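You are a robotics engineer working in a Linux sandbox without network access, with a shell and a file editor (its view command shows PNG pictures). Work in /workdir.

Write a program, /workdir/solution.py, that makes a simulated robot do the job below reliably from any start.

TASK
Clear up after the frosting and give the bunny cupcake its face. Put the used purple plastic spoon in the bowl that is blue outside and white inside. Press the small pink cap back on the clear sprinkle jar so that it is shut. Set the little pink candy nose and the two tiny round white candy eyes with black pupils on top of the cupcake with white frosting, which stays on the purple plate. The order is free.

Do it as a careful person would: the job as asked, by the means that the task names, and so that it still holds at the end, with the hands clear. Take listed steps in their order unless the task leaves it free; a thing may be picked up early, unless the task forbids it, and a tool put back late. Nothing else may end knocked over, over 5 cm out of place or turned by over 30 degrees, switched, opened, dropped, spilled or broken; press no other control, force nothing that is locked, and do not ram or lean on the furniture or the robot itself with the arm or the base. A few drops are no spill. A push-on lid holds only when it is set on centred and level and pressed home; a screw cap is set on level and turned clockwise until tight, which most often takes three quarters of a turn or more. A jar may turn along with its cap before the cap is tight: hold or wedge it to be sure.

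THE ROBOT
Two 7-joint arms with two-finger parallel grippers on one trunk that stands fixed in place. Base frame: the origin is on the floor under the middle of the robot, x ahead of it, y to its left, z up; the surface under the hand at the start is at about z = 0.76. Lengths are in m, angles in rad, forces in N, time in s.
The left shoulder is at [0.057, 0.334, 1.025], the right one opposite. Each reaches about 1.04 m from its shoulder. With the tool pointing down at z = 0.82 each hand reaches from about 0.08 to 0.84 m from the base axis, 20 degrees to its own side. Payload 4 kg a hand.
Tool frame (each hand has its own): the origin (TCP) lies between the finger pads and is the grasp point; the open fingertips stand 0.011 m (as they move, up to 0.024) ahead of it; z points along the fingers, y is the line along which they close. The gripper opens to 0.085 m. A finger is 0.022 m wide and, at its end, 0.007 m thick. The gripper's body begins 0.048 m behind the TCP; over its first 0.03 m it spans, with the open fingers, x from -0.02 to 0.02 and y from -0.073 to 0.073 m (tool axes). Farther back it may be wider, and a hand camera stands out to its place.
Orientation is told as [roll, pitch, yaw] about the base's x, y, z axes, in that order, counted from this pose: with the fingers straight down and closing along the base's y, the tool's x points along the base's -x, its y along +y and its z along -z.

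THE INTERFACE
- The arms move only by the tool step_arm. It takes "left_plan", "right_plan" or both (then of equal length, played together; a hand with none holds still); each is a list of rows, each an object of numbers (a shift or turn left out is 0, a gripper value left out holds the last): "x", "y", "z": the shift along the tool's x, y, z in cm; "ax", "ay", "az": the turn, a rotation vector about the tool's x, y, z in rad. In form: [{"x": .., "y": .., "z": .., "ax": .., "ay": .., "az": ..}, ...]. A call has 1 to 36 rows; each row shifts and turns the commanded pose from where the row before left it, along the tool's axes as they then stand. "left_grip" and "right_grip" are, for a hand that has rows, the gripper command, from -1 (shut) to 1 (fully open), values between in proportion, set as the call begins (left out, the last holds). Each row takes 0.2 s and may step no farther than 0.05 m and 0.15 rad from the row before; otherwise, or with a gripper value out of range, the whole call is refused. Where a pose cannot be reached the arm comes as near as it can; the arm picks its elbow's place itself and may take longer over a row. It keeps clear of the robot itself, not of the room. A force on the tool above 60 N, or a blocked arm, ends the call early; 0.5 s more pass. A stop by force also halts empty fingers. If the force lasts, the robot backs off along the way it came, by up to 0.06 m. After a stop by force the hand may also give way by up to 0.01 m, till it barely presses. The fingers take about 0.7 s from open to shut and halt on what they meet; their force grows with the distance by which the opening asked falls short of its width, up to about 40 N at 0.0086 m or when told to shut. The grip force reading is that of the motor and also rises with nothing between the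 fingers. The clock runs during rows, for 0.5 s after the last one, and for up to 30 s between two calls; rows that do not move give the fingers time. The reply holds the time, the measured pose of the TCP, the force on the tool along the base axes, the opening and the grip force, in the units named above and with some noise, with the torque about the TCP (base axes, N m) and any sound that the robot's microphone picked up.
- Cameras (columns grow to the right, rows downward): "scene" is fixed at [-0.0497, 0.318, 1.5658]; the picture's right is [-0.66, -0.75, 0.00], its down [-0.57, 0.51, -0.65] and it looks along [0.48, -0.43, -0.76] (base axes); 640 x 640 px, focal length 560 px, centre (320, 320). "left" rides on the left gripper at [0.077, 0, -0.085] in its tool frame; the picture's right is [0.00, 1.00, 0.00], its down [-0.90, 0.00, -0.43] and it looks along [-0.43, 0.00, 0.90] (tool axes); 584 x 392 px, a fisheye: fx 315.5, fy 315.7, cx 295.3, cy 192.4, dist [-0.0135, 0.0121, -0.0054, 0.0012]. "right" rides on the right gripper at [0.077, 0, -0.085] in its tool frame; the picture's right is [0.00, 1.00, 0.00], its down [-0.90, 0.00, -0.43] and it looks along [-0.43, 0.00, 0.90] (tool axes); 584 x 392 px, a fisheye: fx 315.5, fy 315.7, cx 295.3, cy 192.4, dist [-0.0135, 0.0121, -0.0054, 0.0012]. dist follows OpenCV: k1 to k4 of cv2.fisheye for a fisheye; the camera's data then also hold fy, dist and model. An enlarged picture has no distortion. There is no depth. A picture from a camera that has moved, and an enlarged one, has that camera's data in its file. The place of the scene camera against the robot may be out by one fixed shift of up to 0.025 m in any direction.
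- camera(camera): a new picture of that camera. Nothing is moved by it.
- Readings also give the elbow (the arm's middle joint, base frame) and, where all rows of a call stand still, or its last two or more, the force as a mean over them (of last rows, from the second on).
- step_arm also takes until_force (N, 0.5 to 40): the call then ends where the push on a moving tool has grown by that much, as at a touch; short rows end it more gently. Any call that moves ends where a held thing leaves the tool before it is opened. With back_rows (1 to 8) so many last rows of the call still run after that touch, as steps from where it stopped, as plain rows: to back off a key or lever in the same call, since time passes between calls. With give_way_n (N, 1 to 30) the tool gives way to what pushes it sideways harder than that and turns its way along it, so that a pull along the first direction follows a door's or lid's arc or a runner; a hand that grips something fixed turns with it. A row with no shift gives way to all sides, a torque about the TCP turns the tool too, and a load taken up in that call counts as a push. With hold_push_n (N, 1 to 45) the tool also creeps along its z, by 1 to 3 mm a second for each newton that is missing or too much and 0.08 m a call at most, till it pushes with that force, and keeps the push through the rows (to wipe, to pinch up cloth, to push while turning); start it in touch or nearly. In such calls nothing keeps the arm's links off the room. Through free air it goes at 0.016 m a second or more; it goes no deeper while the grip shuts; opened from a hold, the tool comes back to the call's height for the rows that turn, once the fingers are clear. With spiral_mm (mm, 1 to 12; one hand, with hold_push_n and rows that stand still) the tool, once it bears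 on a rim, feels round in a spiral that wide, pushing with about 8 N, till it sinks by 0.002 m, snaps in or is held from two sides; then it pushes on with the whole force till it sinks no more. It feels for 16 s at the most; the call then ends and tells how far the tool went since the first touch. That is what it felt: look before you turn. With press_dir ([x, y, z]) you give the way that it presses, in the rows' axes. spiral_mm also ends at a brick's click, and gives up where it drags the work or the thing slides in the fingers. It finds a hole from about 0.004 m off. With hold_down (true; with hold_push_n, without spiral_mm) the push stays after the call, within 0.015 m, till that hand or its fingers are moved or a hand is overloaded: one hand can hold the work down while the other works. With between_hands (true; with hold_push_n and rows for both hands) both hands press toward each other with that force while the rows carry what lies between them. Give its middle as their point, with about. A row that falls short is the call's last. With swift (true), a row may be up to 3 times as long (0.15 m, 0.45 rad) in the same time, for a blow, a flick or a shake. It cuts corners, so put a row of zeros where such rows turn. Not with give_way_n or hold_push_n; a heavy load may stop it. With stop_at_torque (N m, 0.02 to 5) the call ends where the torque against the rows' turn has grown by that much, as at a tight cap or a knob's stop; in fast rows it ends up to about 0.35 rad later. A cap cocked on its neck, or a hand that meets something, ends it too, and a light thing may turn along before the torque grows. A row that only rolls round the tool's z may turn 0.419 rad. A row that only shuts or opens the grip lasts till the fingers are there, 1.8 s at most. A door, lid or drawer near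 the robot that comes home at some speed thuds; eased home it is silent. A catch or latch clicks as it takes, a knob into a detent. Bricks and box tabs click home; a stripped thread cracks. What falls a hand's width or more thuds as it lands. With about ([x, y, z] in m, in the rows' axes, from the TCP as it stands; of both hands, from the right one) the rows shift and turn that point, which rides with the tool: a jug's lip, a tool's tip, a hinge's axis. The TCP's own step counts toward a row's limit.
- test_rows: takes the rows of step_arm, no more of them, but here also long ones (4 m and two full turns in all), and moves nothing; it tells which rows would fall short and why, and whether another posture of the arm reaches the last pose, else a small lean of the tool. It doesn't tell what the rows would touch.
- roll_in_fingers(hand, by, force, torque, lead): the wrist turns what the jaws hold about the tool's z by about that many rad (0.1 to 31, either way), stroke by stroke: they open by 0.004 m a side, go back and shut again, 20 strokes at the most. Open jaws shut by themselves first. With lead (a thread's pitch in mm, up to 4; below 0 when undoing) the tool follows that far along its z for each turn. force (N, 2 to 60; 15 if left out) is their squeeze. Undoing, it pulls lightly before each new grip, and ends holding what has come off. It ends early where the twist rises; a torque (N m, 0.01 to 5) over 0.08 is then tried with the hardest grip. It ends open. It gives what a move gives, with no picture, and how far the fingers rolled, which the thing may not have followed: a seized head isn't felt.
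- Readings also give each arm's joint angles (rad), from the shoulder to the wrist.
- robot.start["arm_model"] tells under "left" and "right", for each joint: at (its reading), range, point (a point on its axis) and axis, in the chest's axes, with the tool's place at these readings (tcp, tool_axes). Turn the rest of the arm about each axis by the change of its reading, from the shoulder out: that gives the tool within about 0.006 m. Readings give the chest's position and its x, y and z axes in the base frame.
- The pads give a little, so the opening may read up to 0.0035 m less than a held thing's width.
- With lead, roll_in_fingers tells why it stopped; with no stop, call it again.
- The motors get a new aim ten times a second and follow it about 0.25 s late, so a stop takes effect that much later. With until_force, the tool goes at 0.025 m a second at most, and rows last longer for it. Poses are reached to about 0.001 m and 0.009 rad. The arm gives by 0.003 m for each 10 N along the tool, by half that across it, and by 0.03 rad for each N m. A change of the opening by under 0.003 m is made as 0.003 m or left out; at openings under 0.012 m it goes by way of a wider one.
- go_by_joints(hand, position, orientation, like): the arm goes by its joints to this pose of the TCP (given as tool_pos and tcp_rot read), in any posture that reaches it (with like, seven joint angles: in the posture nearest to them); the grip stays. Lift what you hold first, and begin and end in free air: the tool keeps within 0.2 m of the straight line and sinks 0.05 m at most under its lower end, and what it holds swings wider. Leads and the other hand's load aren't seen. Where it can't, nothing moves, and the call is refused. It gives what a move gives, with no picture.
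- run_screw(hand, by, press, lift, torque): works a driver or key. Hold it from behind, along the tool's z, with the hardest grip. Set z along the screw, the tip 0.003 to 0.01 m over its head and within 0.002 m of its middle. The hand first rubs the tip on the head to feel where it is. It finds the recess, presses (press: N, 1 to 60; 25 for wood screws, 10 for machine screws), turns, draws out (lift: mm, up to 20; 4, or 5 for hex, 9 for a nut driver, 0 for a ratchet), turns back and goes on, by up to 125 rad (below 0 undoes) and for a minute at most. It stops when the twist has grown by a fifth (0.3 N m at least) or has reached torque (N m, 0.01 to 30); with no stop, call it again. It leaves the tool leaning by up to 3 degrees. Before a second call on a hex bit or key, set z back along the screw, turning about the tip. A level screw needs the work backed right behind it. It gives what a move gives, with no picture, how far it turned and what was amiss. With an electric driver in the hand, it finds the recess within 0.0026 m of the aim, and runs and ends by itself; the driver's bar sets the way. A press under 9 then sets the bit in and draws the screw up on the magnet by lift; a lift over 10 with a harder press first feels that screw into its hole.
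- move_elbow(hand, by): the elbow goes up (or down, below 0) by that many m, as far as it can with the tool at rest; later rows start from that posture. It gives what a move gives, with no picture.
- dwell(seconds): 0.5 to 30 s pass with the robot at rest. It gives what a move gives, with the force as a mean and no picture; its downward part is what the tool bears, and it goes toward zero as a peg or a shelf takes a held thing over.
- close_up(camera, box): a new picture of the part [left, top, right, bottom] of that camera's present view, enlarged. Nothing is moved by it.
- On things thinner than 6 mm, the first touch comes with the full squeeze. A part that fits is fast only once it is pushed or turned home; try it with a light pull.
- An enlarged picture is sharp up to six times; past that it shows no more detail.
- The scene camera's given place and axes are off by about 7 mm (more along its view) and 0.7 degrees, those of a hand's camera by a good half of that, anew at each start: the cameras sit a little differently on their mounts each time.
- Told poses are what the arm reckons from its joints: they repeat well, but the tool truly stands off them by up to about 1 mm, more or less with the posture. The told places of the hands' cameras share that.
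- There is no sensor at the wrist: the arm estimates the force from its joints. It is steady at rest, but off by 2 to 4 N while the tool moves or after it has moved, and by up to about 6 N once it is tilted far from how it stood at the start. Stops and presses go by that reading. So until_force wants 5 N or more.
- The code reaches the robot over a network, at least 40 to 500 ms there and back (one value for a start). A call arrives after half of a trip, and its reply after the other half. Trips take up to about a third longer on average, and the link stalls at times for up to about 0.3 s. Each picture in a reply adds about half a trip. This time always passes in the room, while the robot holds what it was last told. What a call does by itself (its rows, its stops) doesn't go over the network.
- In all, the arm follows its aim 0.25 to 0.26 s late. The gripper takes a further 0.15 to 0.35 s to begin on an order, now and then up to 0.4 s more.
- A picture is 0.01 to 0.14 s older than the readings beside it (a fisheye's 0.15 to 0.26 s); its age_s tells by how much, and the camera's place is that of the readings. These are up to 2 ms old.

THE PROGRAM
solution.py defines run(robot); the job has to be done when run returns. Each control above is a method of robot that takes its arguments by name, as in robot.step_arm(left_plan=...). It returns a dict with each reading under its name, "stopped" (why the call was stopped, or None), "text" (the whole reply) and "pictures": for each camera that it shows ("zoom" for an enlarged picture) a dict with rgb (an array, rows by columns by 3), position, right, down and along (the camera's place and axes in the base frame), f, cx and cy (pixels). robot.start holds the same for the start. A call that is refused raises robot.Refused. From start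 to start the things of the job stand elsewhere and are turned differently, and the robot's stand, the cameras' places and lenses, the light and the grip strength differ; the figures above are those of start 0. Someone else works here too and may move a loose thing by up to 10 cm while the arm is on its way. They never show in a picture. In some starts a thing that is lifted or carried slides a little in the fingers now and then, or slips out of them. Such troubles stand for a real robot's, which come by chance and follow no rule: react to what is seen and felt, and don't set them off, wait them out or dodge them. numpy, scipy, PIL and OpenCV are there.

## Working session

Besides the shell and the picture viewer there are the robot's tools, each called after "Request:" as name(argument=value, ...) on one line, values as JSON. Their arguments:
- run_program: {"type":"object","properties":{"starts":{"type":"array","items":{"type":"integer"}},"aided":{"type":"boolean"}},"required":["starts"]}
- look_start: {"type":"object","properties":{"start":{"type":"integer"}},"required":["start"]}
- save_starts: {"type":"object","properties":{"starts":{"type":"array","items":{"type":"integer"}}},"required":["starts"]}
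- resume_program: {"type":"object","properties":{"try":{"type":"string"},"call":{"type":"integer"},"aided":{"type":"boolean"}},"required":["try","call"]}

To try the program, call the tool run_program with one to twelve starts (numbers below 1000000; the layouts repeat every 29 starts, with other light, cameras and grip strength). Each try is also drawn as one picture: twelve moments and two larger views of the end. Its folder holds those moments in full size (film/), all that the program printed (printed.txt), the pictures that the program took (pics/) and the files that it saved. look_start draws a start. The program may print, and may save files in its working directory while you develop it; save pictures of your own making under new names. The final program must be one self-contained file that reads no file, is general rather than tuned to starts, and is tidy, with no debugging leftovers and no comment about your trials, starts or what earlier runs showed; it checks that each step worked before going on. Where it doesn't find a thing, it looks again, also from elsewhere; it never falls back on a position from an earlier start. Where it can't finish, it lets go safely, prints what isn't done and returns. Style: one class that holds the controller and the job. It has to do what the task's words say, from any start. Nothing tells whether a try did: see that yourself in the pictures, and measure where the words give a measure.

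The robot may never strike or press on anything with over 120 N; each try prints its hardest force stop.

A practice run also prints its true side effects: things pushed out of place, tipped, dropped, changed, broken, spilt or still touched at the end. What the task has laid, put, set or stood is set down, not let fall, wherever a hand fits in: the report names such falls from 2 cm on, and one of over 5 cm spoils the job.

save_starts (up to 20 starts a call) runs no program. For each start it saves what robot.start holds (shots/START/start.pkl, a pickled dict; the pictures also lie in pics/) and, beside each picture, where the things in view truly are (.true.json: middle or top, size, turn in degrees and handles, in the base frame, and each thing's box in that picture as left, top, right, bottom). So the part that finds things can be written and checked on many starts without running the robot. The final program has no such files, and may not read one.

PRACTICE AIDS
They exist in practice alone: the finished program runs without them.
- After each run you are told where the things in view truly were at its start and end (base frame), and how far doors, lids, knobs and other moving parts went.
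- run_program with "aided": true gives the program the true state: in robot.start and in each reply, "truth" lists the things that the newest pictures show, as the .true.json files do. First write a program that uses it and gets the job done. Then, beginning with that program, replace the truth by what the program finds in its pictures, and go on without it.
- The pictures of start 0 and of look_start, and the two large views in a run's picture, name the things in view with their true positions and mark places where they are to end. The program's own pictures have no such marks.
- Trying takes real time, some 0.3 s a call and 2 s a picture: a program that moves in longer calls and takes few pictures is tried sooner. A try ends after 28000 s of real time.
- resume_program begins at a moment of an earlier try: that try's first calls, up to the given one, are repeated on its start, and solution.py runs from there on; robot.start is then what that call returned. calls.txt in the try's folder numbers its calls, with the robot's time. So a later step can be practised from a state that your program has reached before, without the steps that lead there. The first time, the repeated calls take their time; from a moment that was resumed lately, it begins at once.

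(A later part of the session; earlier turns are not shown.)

View /workdir/tmp/m1.png

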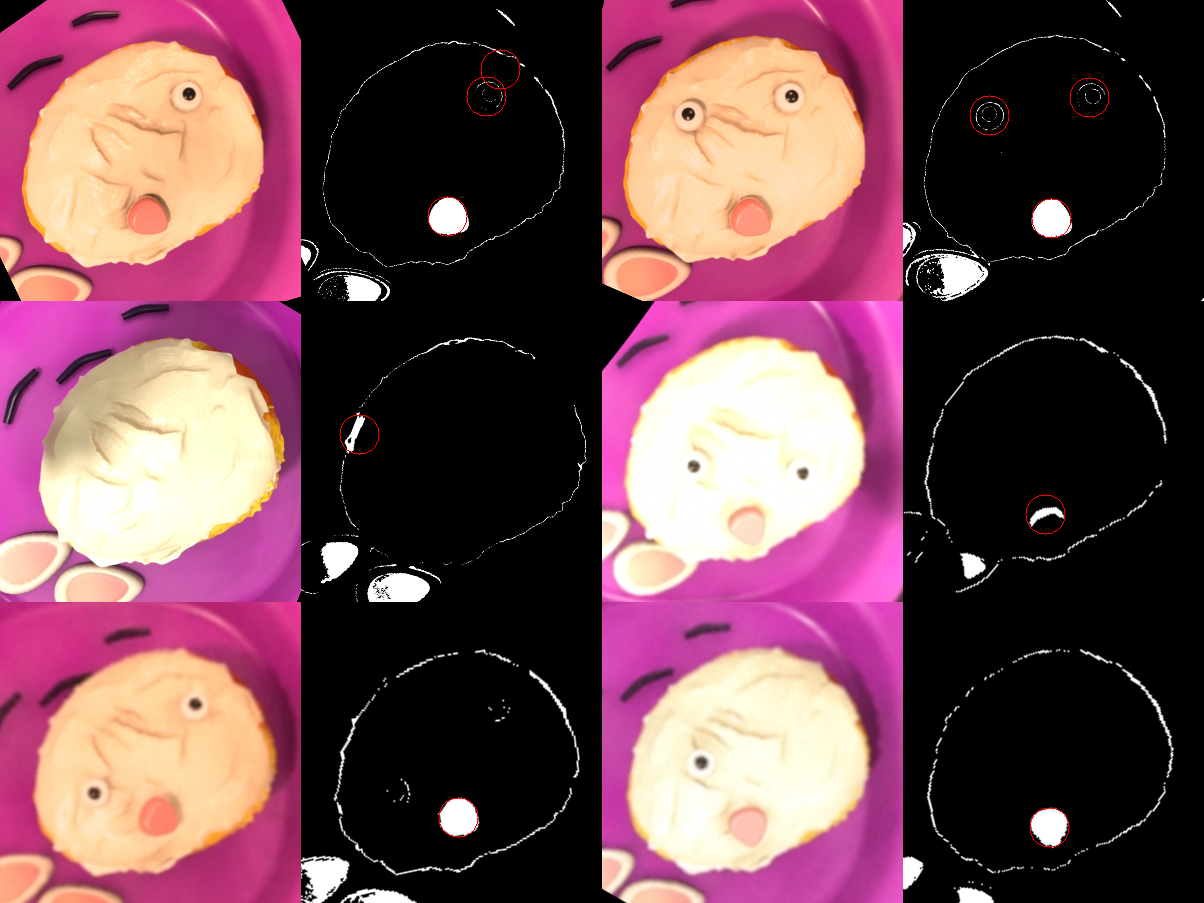

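```bash
cd /workdir; cat src/40_look.py; cat src/20_find.py
```

```text
    # ---------------------------------------------------------------- looking

    def picture(self, hand, reply):
        """The picture of a reply. Its place is reckoned from the TCP's, so that both share their small errors."""
        view, = reply["pictures"].values()
        position = self.pose(hand)[0] + self.axes(view) @ self.lens[hand]["from_tcp"]
        return self.prepare(dict(view, position=position, hand=hand, tool=self.pose(hand), width=self.width(hand)))

    def look(self, hand):
        return self.picture(hand, self.robot.camera(camera=hand))

    def zoom(self, hand, point, half):
        """An enlarged picture of what lies within half of a point."""
        lens, (place, turn) = self.lens[hand], self.pose(hand)
        view = dict(lens, **{axis: turn @ lens["turn"].T @ lens[axis] for axis in ("right", "down", "along")})
        view["position"] = place + self.axes(view) @ lens["from_tcp"]
        size = np.array(lens["rgb"].shape[1::-1])
        span = np.clip(half * lens["f"] / np.linalg.norm(point - view["position"]), 40, size[1] / 2 - 1)
        middle = np.clip(self.pixels(view, point), span, size - span - 1)
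        box = [int(value) for value in (*(middle - span), *(middle + span))]
        return self.picture(hand, self.robot.close_up(camera=hand, box=box))

    def finger_middle(self, hand):
        """How far to the side of the TCP the camera sees the middle between its fingers' grey sides."""
        place, turn = self.pose(hand)
        view = self.zoom(hand, place + turn @ [0.011, 0, 0.005], 0.026)
        z, y = np.meshgrid(np.linspace(-0.008, 0.008, 30), np.arange(-0.024, 0.024, 0.0001), indexing="ij")
        grey = self.unroll(view, np.stack([0 * z + 0.011, y, z], -1) @ turn.T + place, "green")[0]
        grey = np.log(np.median(grey, 0) + 0.02)
        shifts = np.arange(-0.005, 0.005, 0.0001)
        score = 0
        for side in (-1, 1):
            for edge, inward in ((0.0015, 1), (0.0065, -1)):
                for off in (0.0002, 0.0006):
                    line = shifts + side * (view["width"] / 2 + edge)
                    light, dark = (np.interp(line + sign * side * inward * off, y[0], grey) for sign in (1, -1))
                    score += np.clip(light - dark, 0, 0.4)
        return float(shifts[np.argmax(ndimage.gaussian_filter1d(score, 2))])

    def survey(self):
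        """Looks over the whole table with both hands and notes where things seem to be."""
        self.play({hand: self.rows(hand, [self.in_reach(hand, np.maximum(self.where(hand), [-9, -9, 1, -9, -9]))], 0.04)
                   for hand in HANDS}, 1)
        views = []
        for index in range(len(SURVEY["left"])):
            self.play({hand: self.rows(hand, [np.append(SURVEY[hand][index], 0)], 0.045) for hand in HANDS}, 3, 0.085)
            views += [self.look(hand) for hand in HANDS]
        if not self.middle:
            self.calibrate(views)
            self.play({hand: [] for hand in HANDS}, 6, 0.02)
            self.middle = {hand: self.finger_middle(hand) for hand in HANDS}
        self.votes = np.zeros((5, len(LEVELS) - 1) + self.grid(AREA, 0.005, TABLE).shape[:2], np.float32)
        for view in views:
            self.carve(view)
        self.known = {kind: self.spot(kind, views) for kind in SIZE}
        self.plates = [(middle, self.plate_corner(views, kind, middle))
                       for kind in ("plate", "mint") for middle in self.known[kind][:1]]

    def fit_edges(self, view, layer, edges, bounds, spread, limit):
        """Fits a shape to where a layer falls off. edges(centre) gives points on it and their outward ways."""
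        def loss(centre, spread):
            points, ways = edges(centre)
            offsets = spread * np.array([[-0.15, -0.4, -1], [0.15, 0.4, 1]])
            level = self.unroll(view, points + offsets[..., None, None] * ways, layer)[0]
            return -np.clip((level[0] - level[1]) / limit, -0.3, 1).mean()

        best = min(self.grid(bounds, 0.001, 0)[..., :2].reshape(-1, 2), key=lambda centre: loss(centre, spread))
        for scale in (1, 0.25):
            simplex = best + 0.001 * scale * np.eye(3, 2, -1)
            best = minimize(loss, best, args=(scale * spread,), method="Nelder-Mead",
                            options={"initial_simplex": simplex, "xatol": 2e-5, "fatol": 1e-4}).x
        return best, -loss(best, spread)

    def measure_jar(self, view, guess, span):
        """The jar's axis, from the two edges of its label."""
        camera = self.eye_of(view)[0]

        def edges(centre):
            angles = np.arctan2(camera[1] - centre[1], camera[0] - centre[0]) + np.linspace(-1.05, 1.05, 25)
            arc = np.append(centre, TABLE) + SIZE["jar"][0] * self.spokes(angles)
            return np.vstack([arc + z * UP for z in LABEL]), np.repeat([-UP, UP], len(arc), 0)

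        centre, fit = self.fit_edges(view, "light", edges, self.around(guess, span), 0.008, 0.4)
        return np.append(centre, TABLE + SIZE["jar"][1]) if fit > 0.55 else None

    def measure_cap(self, view, guess):
        """The middle of a level cap: from its outline or, if it lies open side up, from the inner edge of its rim."""
        camera = self.eye_of(view)[0]
        ways = self.spokes(np.linspace(0, 2 * PI, 72, endpoint=False))

        def outline(centre):
            wall = np.append(centre, guess[2]) + SIZE["cap"][0] * ways
            near = ((camera - wall) * ways).sum(1) > 0
            return wall + np.where(near, -0.005, 0.004)[:, None] * UP, ways

        def rim(centre):
            return np.append(centre, guess[2] + 0.005) + NECK * ways, -ways

        centre, fit = self.fit_edges(view, "pink", outline, self.around(guess, 0.014), 0.003, 1)
        inner, hollow = self.fit_edges(view, "light", rim, self.around(centre, 0.007), 0.0015, 0.4)
        self.overturned = fit > 0.3 and hollow > 0.55
        return np.append(inner if self.overturned else centre, guess[2]) if fit > 0.5 or self.overturned else None

    def candies(self, view, kind, middle, span):
        """Candies of a kind that lie within span of a point at the height of their middles, the nearest first.

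        "eye" is an eye with its pupil up, "blank" one that shows only white."""
        step = 0.0003
        lift = {"eye": 0.0016, "blank": 0.0005, "nose": 0.0005}[kind]
        points = self.grid(self.around(middle, span + 0.012), step, middle[2] + lift)
        pale, seen = self.unroll(view, points, "pale")
        salmon, white, green, plate = (self.unroll(view, points, layer)[0]
                                       for layer in ("salmon", "white", "green", "plate"))

        def rank(radius, share):
            moves = np.round(radius / step * self.spokes(np.arange(16) * PI / 8)[:, :2]).astype(int)
            return np.quantile([np.roll(pale, move, (0, 1)) for move in moves], share, axis=0)

        if kind == "eye":
            pupil, ball = self.ring_mean(green, 0, 0.0017, step), rank(0.0029, 0.25)
            score = np.minimum((ball - pupil) / (ball + 0.12) / 0.55, 1.5) * (pupil < 0.55 * ball)
            score *= self.ring_mean(plate, 0.0025, 0.0035, step) < 0.4
        elif kind == "blank":
            ball, ground = rank(0.0035, 0.15), rank(0.0058, 0.75)
            score = (ball - ground) / (ball + 0.12) / 0.5 * (1 - self.ring_mean(salmon, 0, 0.0055, step))
        else:
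            inside = self.ring_mean(salmon, 0, 0.005, step)
            paler = (rank(0.002, 0.3) - rank(0.008, 0.7)) / (rank(0.002, 0.3) + 0.12) / 0.4
            outside = np.minimum(self.ring_mean(salmon, 0.0075, 0.0095, step), 1 - np.clip(paler, 0, 1))
            glare = self.ring_mean(white, 0, 0.005, step) * np.minimum(inside / 0.3, 1)
            score = inside + glare * (1 - 0.5 * self.ring_mean(white, 0.0075, 0.0095, step)) - 2 * outside
            if middle[2] < TABLE + 0.03:  # a sugar ear is pink too, but no paler than its rim
                score *= 0.85 * np.clip(paler / 0.5, 0, 1)
            else:  # its flat top may shine as white as the frosting, which leaves a pink rim
                rim = self.ring_mean(cv2.dilate(salmon, self.ring(0, 0.002, step)), 0.0045, 0.006, step)
                score = np.maximum(score, rim - 2 * outside)
        score = cv2.GaussianBlur(score.astype(np.float32), (0, 0), 1.5) * seen
        score[np.linalg.norm((points - middle)[..., :2], axis=-1) > span] = 0
        found = []
        while score.max() > 0.55:
            near = np.linalg.norm(points - points.reshape(-1, 3)[np.argmax(score)], axis=-1) < 0.0075
            weight = np.maximum(score - 0.8 * score.max(), 0) * near
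            found.append((points * weight[..., None]).sum((0, 1)) / weight.sum() - lift * UP)
            score[near] = 0
        return sorted(found, key=lambda place: self.apart(place, middle))

    def covered(self, view, place):
        """Whether what seems to lie at a place lies on the frosting or is held between the fingers."""
        camera = self.eye_of(view)[0]
        covers = [(np.append(cake[:2], TABLE + SIZE["cupcake"][1]), 0.034) for cake in self.known["cupcake"][:1]]
        covers += [(self.load_place(), 0.005)] if self.load else []
        return any(self.apart(camera + (place - camera) * (cover - camera)[2] / (place - camera)[2], cover) < radius
                   for cover, radius in covers)

    def grounded(self, view, kind, place):
        """The place on the line of sight to a candy at which it rests on the table or on a plate."""
        camera, levels = self.eye_of(view)[0], np.linspace(0, 0.02, 81)
        parts = (TABLE + SIZE[kind][1] / 2 + levels - camera[2]) / (place - camera)[2]
        line = camera + (place - camera) * parts[:, None]
        return line[np.argmin(np.abs(self.plate_top(line) - levels) - 0.05 * levels)]

    def lying_about(self, view, candy):
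        """Points on the ears and whiskers that lie near a candy on the plate."""
        points = self.grid(self.around(candy, 0.03), 0.001, candy[2])
        bare, seen = self.unroll(view, points, "plate")
        other = seen & (bare < 0.3) & (np.linalg.norm(points - candy, axis=-1) > 0.0085) & (self.plate_top(points) > 0)
        return points[ndimage.binary_opening(other, np.ones((3, 3)))]

    def measure(self, hand, kind, guess, view=None):
        """The place of a thing that should be near guess, from a new close look; None if it isn't there."""
        if kind in FACE:
            middle = np.append(guess[:2], TABLE + SIZE[kind][1] / 2 + self.plate_top(guess))
            view = self.zoom(hand, middle, 0.024)
            found = self.candies(view, kind, middle, 0.012)
            if kind == "eye" and found:
                self.overturned = False
            elif kind == "eye" and (blanks := self.candies(view, "blank", middle, 0.012)):
                pupils = self.candies(view, kind, blanks[0], 0.005)
                found, self.overturned = pupils or blanks, not pupils
            found = [self.grounded(view, kind, place) for place in found if not self.covered(view, place)]
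            self.trimmings = [spot for place in found[:1] if self.on_plate(kind, place)
                              for spot in self.lying_about(view, place)]
        elif kind == "jar":
            found = [self.measure_jar(self.zoom(hand, np.append(guess[:2], TABLE + 0.07), 0.06), guess, 0.028)]
        elif kind == "cap":
            middle = np.append(guess[:2], TABLE + 0.005)
            found = [self.measure_cap(self.zoom(hand, middle, 0.05), middle)]
        elif kind == "spoon":
            found = self.spoons([view or self.look(hand)], self.grid(self.around(guess, 0.18), 0.0015, TABLE + 0.005))
            self.heading = found[0][1] if found else self.heading
            found = [middle for middle, _ in found]
        else:
            view = {**(view or self.look(hand)), "least in sight": 0.2}
            found = self.spot(kind, [view], self.around(guess, SIZE[kind][0] + 0.06))
            found = [place for place in found if self.apart(place, guess) < 0.03]
        return found[0] if found else None

    def peer(self, hand, kind, guess, swing=0.0):
        """Brings the hand's camera over a place and takes a picture."""
        self.park(OTHER[hand])
        ahead, height = {"jar": (-0.015, 0.195), "bowl": (0.03, 0.19), "cupcake": (0.045, 0.11)}.get(kind, (0.04, 0.16))
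        least, most = self.yaws(hand, guess)
        now = self.where(hand)
        yaw = np.clip(now[3], least + 0.3, most - 0.3)
        yaw += swing if yaw < (least + most) / 2 else -swing
        if self.apart(guess, self.shoulder(hand)) > 0.64:
            yaw = (least + most) / 2 + swing / 3 - (PI / 2 if kind == "jar" else 0)
        point = np.append(guess[:2], TABLE + height)
        goal = self.holding(point - ahead * self.turn(yaw)[:, 0], yaw, now[4] if self.load else 0, np.zeros(3))
        self.travel(hand, goal, None if self.load else 0.02 if kind in FACE else 0.085)
        view = self.look(hand)
        self.carve(view)
        return view

    def besides(self, places, others, gap=0.011):
        """The places that are near none of the others."""
        return [place for place in places if all(self.apart(place, other) > gap for other in others)]

    def find(self, kind, hand=None, partner=None):
        """Looks for a thing where it was seen, round about, from another side, and at last all over the table.

        Returns the hand that is over it, and its place."""
        for swing in (self.swing, 1.8, None, 0, 1.8):
            if swing is None:
                if self.load:
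                    break
                self.survey()
                continue
            guesses, tried = list(self.known[kind]), []
            while guesses and len(tried) < 5:
                guess = guesses.pop(0)
                looker = hand or self.hand_for(guess, *self.known[partner][:1] if partner else ())
                if not self.serves(looker, guess) or self.load and self.apart(guess, self.known[kind][0]) > 0.2:
                    continue
                view = self.peer(looker, kind, guess, swing)
                place = self.measure(looker, kind, guess, view)
                tried.append(guess)
                if place is not None:
                    self.forget(kind, place, *tried)
                    self.known[kind].insert(0, place)
                    return looker, place
                guesses = self.spot(kind, [view], self.around(guess, SIZE[kind][0] + 0.15))[:2] + guesses
                guesses = self.besides(guesses, tried)
        raise LookupError("the %s was not found" % kind)

    # ---------------------------------------------------------------- finding things

    def prepare(self, view):
        """Adds to a view the layers by which things are told apart."""
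        gain = self.gain[view["hand"]]
        rgb = np.minimum(view["rgb"] * gain / 255, gain.min()).astype(np.float32)
        rgb = cv2.GaussianBlur(rgb, (0, 0), 0.6 if "dist" in view else 1.0)
        hue, sat, val = cv2.split(cv2.cvtColor(rgb, cv2.COLOR_RGB2HSV))
        red, green, blue = cv2.split(rgb)

        def tone(low, high, least, most=1.0, dim=0.15):
            return ((hue - low) % 360 < high - low) & (sat >= least) & (sat <= most) & (val > dim)

        def spread(a, b):
            return cv2.blur(a * b, (7, 7)) - cv2.blur(a, (7, 7)) * cv2.blur(b, (7, 7))

        warm, cool = red - green, (red + green) / 2 - blue
        ww, cc, wc = spread(warm, warm), spread(cool, cool), spread(warm, cool)
        colours = np.sqrt(np.maximum((ww + cc) / 2 - np.sqrt((ww - cc) ** 2 / 4 + wc ** 2), 0))
        mean = cv2.blur(rgb, (9, 9))
        drab = (mean.max(-1) < 0.55) & (mean.min(-1) > 0.55 * mean.max(-1))
        raw = view["rgb"].astype(np.float32)
        rosy = (raw > [245, 140, 0]).all(-1) & (raw @ [1, -2, 1] > 12)  # pink that is overexposed
        rosy &= raw @ (gain * [0, -0.97, 1]) > 0  # and not cream in a warm light
        bluish = raw @ [1, 2, -3] < 0
        pink = tone(-62, -14, 0.11, 0.55) | tone(-95, -35, 0.085, 0.3, 0.62) | rosy & bluish
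        layers = {"pale": rgb.min(-1), "green": green, "light": np.log(green + 0.03), "blush": warm / (red + 0.02),
                  "sprinkles": drab * np.clip(colours / max(np.median(colours), 0.003) - 1.3, 0, 1),
                  "white": tone(25, 130, 0, 0.35, 0.35) | tone(0, 360, 0, 0.16, 0.42),
                  "salmon": tone(-30, 14, 0.12, 0.6, 0.25) | rosy & ~bluish,
                  "pink": pink * np.clip((val - 0.25) / 0.2, 0, 1),
                  "violet": tone(-105, -79, 0.35), "plate": tone(-75, -40, 0.35),
                  "mint": tone(135, 185, 0.35, dim=0.3), "blue": tone(195, 245, 0.45, dim=0.1),
                  "yellow": tone(36, 62, 0.55, dim=0.4)}
        rough = spread(val, val) > 0.012 ** 2
        table = tone(0, 360, 0, 0.33, -1) & (val < 0.4) | (val < 0.1)
        table |= tone(-14, 42, 0.2, dim=0) & (val < 0.8) & (rough | (val < 0.3)) & (layers["pale"] < 0.3)
        layers["table"] = cv2.morphologyEx(table.astype(np.uint8), cv2.MORPH_OPEN, np.ones((3, 3), np.uint8))
        view.update({name: layer.astype(np.float32) for name, layer in layers.items()})
        view["clear"] = self.clear_mask(view)
        return view

    @staticmethod
    def ring(inner, outer, step):
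        span = np.arange(-int(outer / step), int(outer / step) + 1) * step
        radius = np.hypot(span[:, None], span[None])
        return ((radius >= inner) & (radius <= outer)).astype(np.uint8)

    def ring_mean(self, image, inner, outer, step):
        kernel = self.ring(inner, outer, step).astype(np.float32)
        return cv2.filter2D(image, -1, kernel / kernel.sum(), borderType=cv2.BORDER_CONSTANT)

    def fuse(self, views, layer, points):
        """Mean of a layer over the views that see each point, near views counting most; and where any does."""
        total, weight = np.zeros((2,) + points.shape[:-1], np.float32)
        for view in views:
            value, seen = self.unroll(view, points, layer)
            share = seen / np.linalg.norm(points - self.eye_of(view)[0], axis=-1) ** 3
            total += value * share
            weight += share
        return total / np.maximum(weight, 1e-6), (weight > 0).astype(np.float32)

    def share(self, views, layer, points, *rings):
        """For each ring about each point of a map, how much of it shows a layer. A ring should be mostly in sight."""
        least = views[0].get("least in sight", 0.7)
        value, seen = self.fuse(views, layer, points)
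        step = points[1, 0, 0] - points[0, 0, 0]
        return [self.ring_mean(value, *ring, step) / np.maximum(self.ring_mean(seen, *ring, step), least)
                for ring in rings]

    def amount(self, view, layer, middle, radius):
        """How much of a level disc shows a layer."""
        points = self.grid(self.around(middle, radius), radius / 30, middle[2])
        return float(self.share([view], layer, points, (0, radius))[0][30, 30])

    def score_cap(self, views, points):
        inside, outside = self.share(views, "pink", points, (0, 0.025), (0.032, 0.04))
        return inside - outside

    def score_bottle(self, views, points):
        """The lid of the syrup bottle, which stands in the way and is too clear to show in the height map."""
        inside, outside = self.share(views, "yellow", points, (0, 0.015), (0.028, 0.036))
        return inside - outside

    def score_bowl(self, views, points):
        inside, outside = self.share(views, "white", points, (0.03, 0.072), (0.08, 0.09))
        spoon, = self.share(views, "violet", points, (0.03, 0.072))
        blue, = self.share(views, "blue", points, (0.06, 0.1))
        return inside + spoon - 1.2 * outside + np.minimum(5 * blue, 0.1)

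    def score_plate(self, views, points, kind):
        inside, outside = self.share(views, kind, points, (0.06, 0.096), (0.11, 0.125))
        return inside - outside

    def plate_corner(self, views, kind, middle):
        """The bearing of one of a plate's four round corners."""
        angles = np.linspace(0, 2 * PI, 120, endpoint=False)
        rim = middle + np.linspace(0.09, 0.106, 9)[:, None, None] * self.spokes(angles)
        return np.angle((self.fuse(views, kind, rim)[0] * np.exp(4j * angles)).sum()) / 4

    def score_cupcake(self, views, points):
        inside, outside = self.share(views, "white", points, (0, 0.03), (0.042, 0.05))
        plate, = self.share(views, "plate", points, (0.042, 0.065))
        return (inside - outside) * np.minimum(plate / 0.3, 1)

    def score_jar(self, views, points):
        """An upright tube full of many colours, with a lighter label above them."""
        heights = TABLE + np.array([0.02, 0.04, 0.068, 0.078, 0.093])
        total, count = np.zeros((2,) + points.shape[:-1], np.float32)
        for view in views:
            way = self.eye_of(view)[0] - points
            angles = np.arctan2(way[..., 1], way[..., 0]) + np.array([-0.8, 0, 0.8])[:, None, None]
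            wall = points * [1, 1, 0] + SIZE["jar"][0] * self.spokes(angles)
            pixels = self.pixels(view, wall + heights[:, None, None, None, None] * UP)
            light, clear = (self.sample(layer, pixels) for layer in (np.log(view["pale"] + 0.1), view["clear"]))
            band = light[2:4].mean((0, 1)) - (light[:2].mean((0, 1)) + light[4].mean(0)) / 2
            total += np.clip(band / 0.3, 0, 1) * (clear > 250).all((0, 1))
            count += (clear > 250).all((0, 1))
        filling, = self.share(views, "sprinkles", points - 0.074 * UP, (0, 0.02))
        return filling * (0.3 + 0.7 * total / np.maximum(count, min(len(views), 2)))

    def score_candy(self, views, points, kind):
        """A light spot of a candy's size, white for an eye and reddish for the nose."""
        step = points[1, 0, 0] - points[0, 0, 0]
        radius = SIZE[kind][0]
        rim = self.ring(radius + 0.004, radius + 0.0055, step)
        lifts, blush = [], 0
        for view in views:
            pale, seen = self.unroll(view, points, "pale")
            ground = (cv2.dilate(pale, rim) + 2 * self.ring_mean(pale, radius + 0.003, radius + 0.0055, step)) / 3
            lift = (self.ring_mean(pale, 0, radius - 0.0005, step) - ground) / 0.35
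            lifts.append(np.clip(lift, 0, 1.2) * cv2.erode(seen.astype(np.uint8), rim))
            blush += lifts[-1] * self.ring_mean(self.unroll(view, points, "blush")[0], 0, 0.003, step)
        blush /= np.sum(lifts, 0) + 1e-6
        suits = (0.16 - blush) / 0.08 if kind == "eye" else (blush - 0.05) / 0.08
        return np.sort(lifts, 0)[-3:].mean(0) * np.clip(suits, 0.6, 1)

    @staticmethod
    def spoon_points(middle, heading):
        """Points that fill the outline of a spoon whose head points at this heading."""
        along, across = np.meshgrid(np.linspace(-0.0725, 0.0725, 59), np.linspace(-0.016, 0.016, 17))
        inside = np.abs(across) <= np.interp(along, *SPOON)
        points = np.column_stack([along[inside], across[inside], 0 * along[inside]])
        return middle + Rotation.from_rotvec(heading * UP).apply(points)

    def spoons(self, views, points):
        """Middle and heading of each violet shape that the spoon's outline fits. What is hidden doesn't count."""
        step = points[1, 0, 0] - points[0, 0, 0]
        violet, table = (self.fuse(views, layer, points)[0] for layer in ("violet", "table"))
        evidence = cv2.GaussianBlur(violet - table, (0, 0), 0.0015 / step)

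        def misfit(guess):
            cells = (self.spoon_points(np.append(guess[:2], 0), guess[2]) - points[0, 0]) / step
            return -ndimage.map_coordinates(evidence, cells.T[:2], order=1).mean()

        shapes = cv2.morphologyEx((violet > 0.4).astype(np.uint8), cv2.MORPH_CLOSE, self.ring(0, 0.008, step))
        labels, count = ndimage.label(shapes)
        areas = ndimage.sum(violet, labels, range(count + 1)) * step ** 2
        found = []
        for label in [label for label in np.argsort(-areas) if label and areas[label] > 0.0005][:3]:
            body = points[labels == label][:, :2]
            way = np.linalg.svd(body - body.mean(0), full_matrices=False)[2][0]
            guesses = [np.append(body.mean(0) + shift * way, np.arctan2(way[1], way[0]) + flip)
                       for shift in np.linspace(-0.05, 0.05, 21) for flip in (0, PI)]
            simplex = min(guesses, key=misfit) + np.eye(4, 3, -1) * [0.003, 0.003, 0.05]
            fit = minimize(misfit, simplex[0], method="Nelder-Mead", options={"initial_simplex": simplex})
            if -fit.fun > max(0.22, 200 * areas[label]):
                found.append((np.append(fit.x[:2], points[0, 0, 2]), fit.x[2]))
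        return found

    def spot(self, kind, views, bounds=AREA):
        """Likely places of a thing in these views, the likeliest first."""
        step, z, least = {"cap": (0.002, 0.006, 0.3), "bowl": (0.003, 0.068, 0.7), "jar": (0.004, 0.104, 0.22),
                          "cupcake": (0.002, 0.042, 0.5), "spoon": (0.002, 0.005, 0), "bottle": (0.003, 0.162, 0.45),
                          "nose": (0.0012, 0.003, 0.5), "eye": (0.0012, 0.002, 0.6),
                          "plate": (0.004, 0.016, 0.45), "mint": (0.004, 0.016, 0.45)}[kind]
        points = self.grid(bounds, step, TABLE + z)
        if kind == "spoon":
            return [middle for middle, _ in self.spoons(views, points)]
        if kind in FACE:
            score = self.score_candy(views, points, kind)
        elif kind in ("plate", "mint"):
            score = self.score_plate(views, points, kind)
        else:
            score = getattr(self, "score_" + kind)(views, points)
        found = []
        while len(found) < 4 and score.max() > least:
            near = np.linalg.norm(points - points.reshape(-1, 3)[np.argmax(score)], axis=-1) < 2 * SIZE[kind][0]
            weight = np.maximum(score - 0.85 * score.max(), 0) * near
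            found.append((points * weight[..., None]).sum((0, 1)) / weight.sum())
            score[near] = 0
        return found
```

```bash
cd /workdir; cat dev/t_face4.py; cat dev/t_face5.py; cat dev/build.sh; ls dev
```

```text
from off import *
import os
from multiprocessing import Pool
src=open('/workdir/tmp/job.py').read().replace('''        found = []
        self.fit=''','''        found = []; self.score=score.copy(); self.pts=points
        self.fit=''')
ns={}; exec(src,ns); J=ns['CupcakeJob']
def one(f):
    j=J(Fake); j.mount,j.gain,sets=pickle.load(open(f,'rb')); out=[]
    for k,(cake,views) in enumerate(sets):
        o=views[0]['hand'][0]+':'
        for v in views:
            v=j.prepare(dict(v)); n=j.on_frosting(v,'nose',cake); sc=j.score*(np.linalg.norm((j.pts-cake)[...,:2],axis=-1)<0.03)
            p=j.pts.reshape(-1,3)[np.argmax(sc)]; second=(sc*(np.linalg.norm(j.pts-p,axis=-1)>0.0075)).max()
            o+='%d%d(%.1f %.1f)'%(len(n),len(j.on_frosting(v,'eye',cake)),sc.max(),second)
        out.append(o)
    return os.path.basename(f)[:-4].replace('start','')+' '+' '.join(out)
if __name__=='__main__':
    with Pool(2) as p: print('\n'.join(p.map(one,sorted(glob.glob('/workdir/tmp/face_ds/%s*.pkl'%(sys.argv[1] if len(sys.argv)>1 else ''))))))
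from off import *
ims=[]
for run,k,vi in (('049_start4069',2,0),('049_start4069',3,0),('049_start4075',1,0),('048_start4065',3,1),('048_start4069',3,1),('047_start311',3,1)):
    j=M.CupcakeJob(Fake); j.mount,j.gain,sets=pickle.load(open('/workdir/tmp/face_ds/%s.pkl'%run,'rb')); cake,views=sets[k]; v=j.prepare(dict(views[vi]))
    top=np.append(cake[:2],M.TABLE+0.052); P=j.grid(j.around(top,0.045),0.0003,top[2]); rgb=j.unroll(v,P)[0]
    m=cv2.cvtColor((j.unroll(v,P,'salmon')[0]*255).astype(np.uint8),cv2.COLOR_GRAY2BGR)
    for p in j.candies(v,'nose',top,0.036): c=((p-P[0,0])[:2]/0.0003).astype(int); cv2.circle(m,(int(c[1]),int(c[0])),20,(0,0,255),1)
    ims+=[rgb[...,::-1].copy(),m]
montage(ims,'/workdir/tmp/m1.png',4,1)
#!/bin/bash
# build.sh final | dev [extra.py]
cd /workdir
if [ "$1" = final ]; then cat src/[0-9]*.py > solution.py; else cat src/[0-8]*.py dev/wrap.py $2 > solution.py; fi
python3 -c "import ast;ast.parse(open('solution.py').read())" && wc -l solution.py
aided1.py
build.sh
capz.py
core.py
ed.py
final_v1.py
final_v2.py
geo.py
helpers.py
lg.sh
mk_caps.py
mk_face.py
mk_spoons.py
montage.py
moves.py
off.py
peek.py
pinch.py
runs.txt
seg.py
showviews.py
sum.py
sv.py
t_all.py
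t_bot.py
t_bot2.py
t_cal.py
t_candy.py
t_cap10.py
t_cap5.py
t_cap6.py
t_cap7.py
t_cap8.py
t_cap9.py
t_col.py
t_col2.py
t_cramp.py
t_crop.py
t_det.py
t_dim.py
t_face.py
t_face2.py
t_face3.py
t_face4.py
t_face5.py
t_fe.py
t_fing.py
t_gap.py
t_hover.py
t_hue.py
t_jar.py
t_jar2.py
t_lab.py
t_lay.py
t_lean.py
t_map.py
t_moved.py
t_nose.py
t_nose2.py
t_ov.py
t_over.py
t_plate.py
t_plate2.py
t_plate3.py
t_rebase.py
t_rel.py
t_rel2.py
t_rim.py
t_rim2.py
t_rim3.py
t_seat.py
t_sil.py
t_slide.py
t_sp.py
t_sp2.py
t_spoon.py
t_surv.py
t_tab.py
t_wb.py
t_yaw.py
tr.py
wrap.py
x_cap.py
x_cap2.py
x_cap3.py
x_drop.py
x_eye.py
x_lean.py
x_nose.py
x_res.py
x_sp.py
x_stage.py
```

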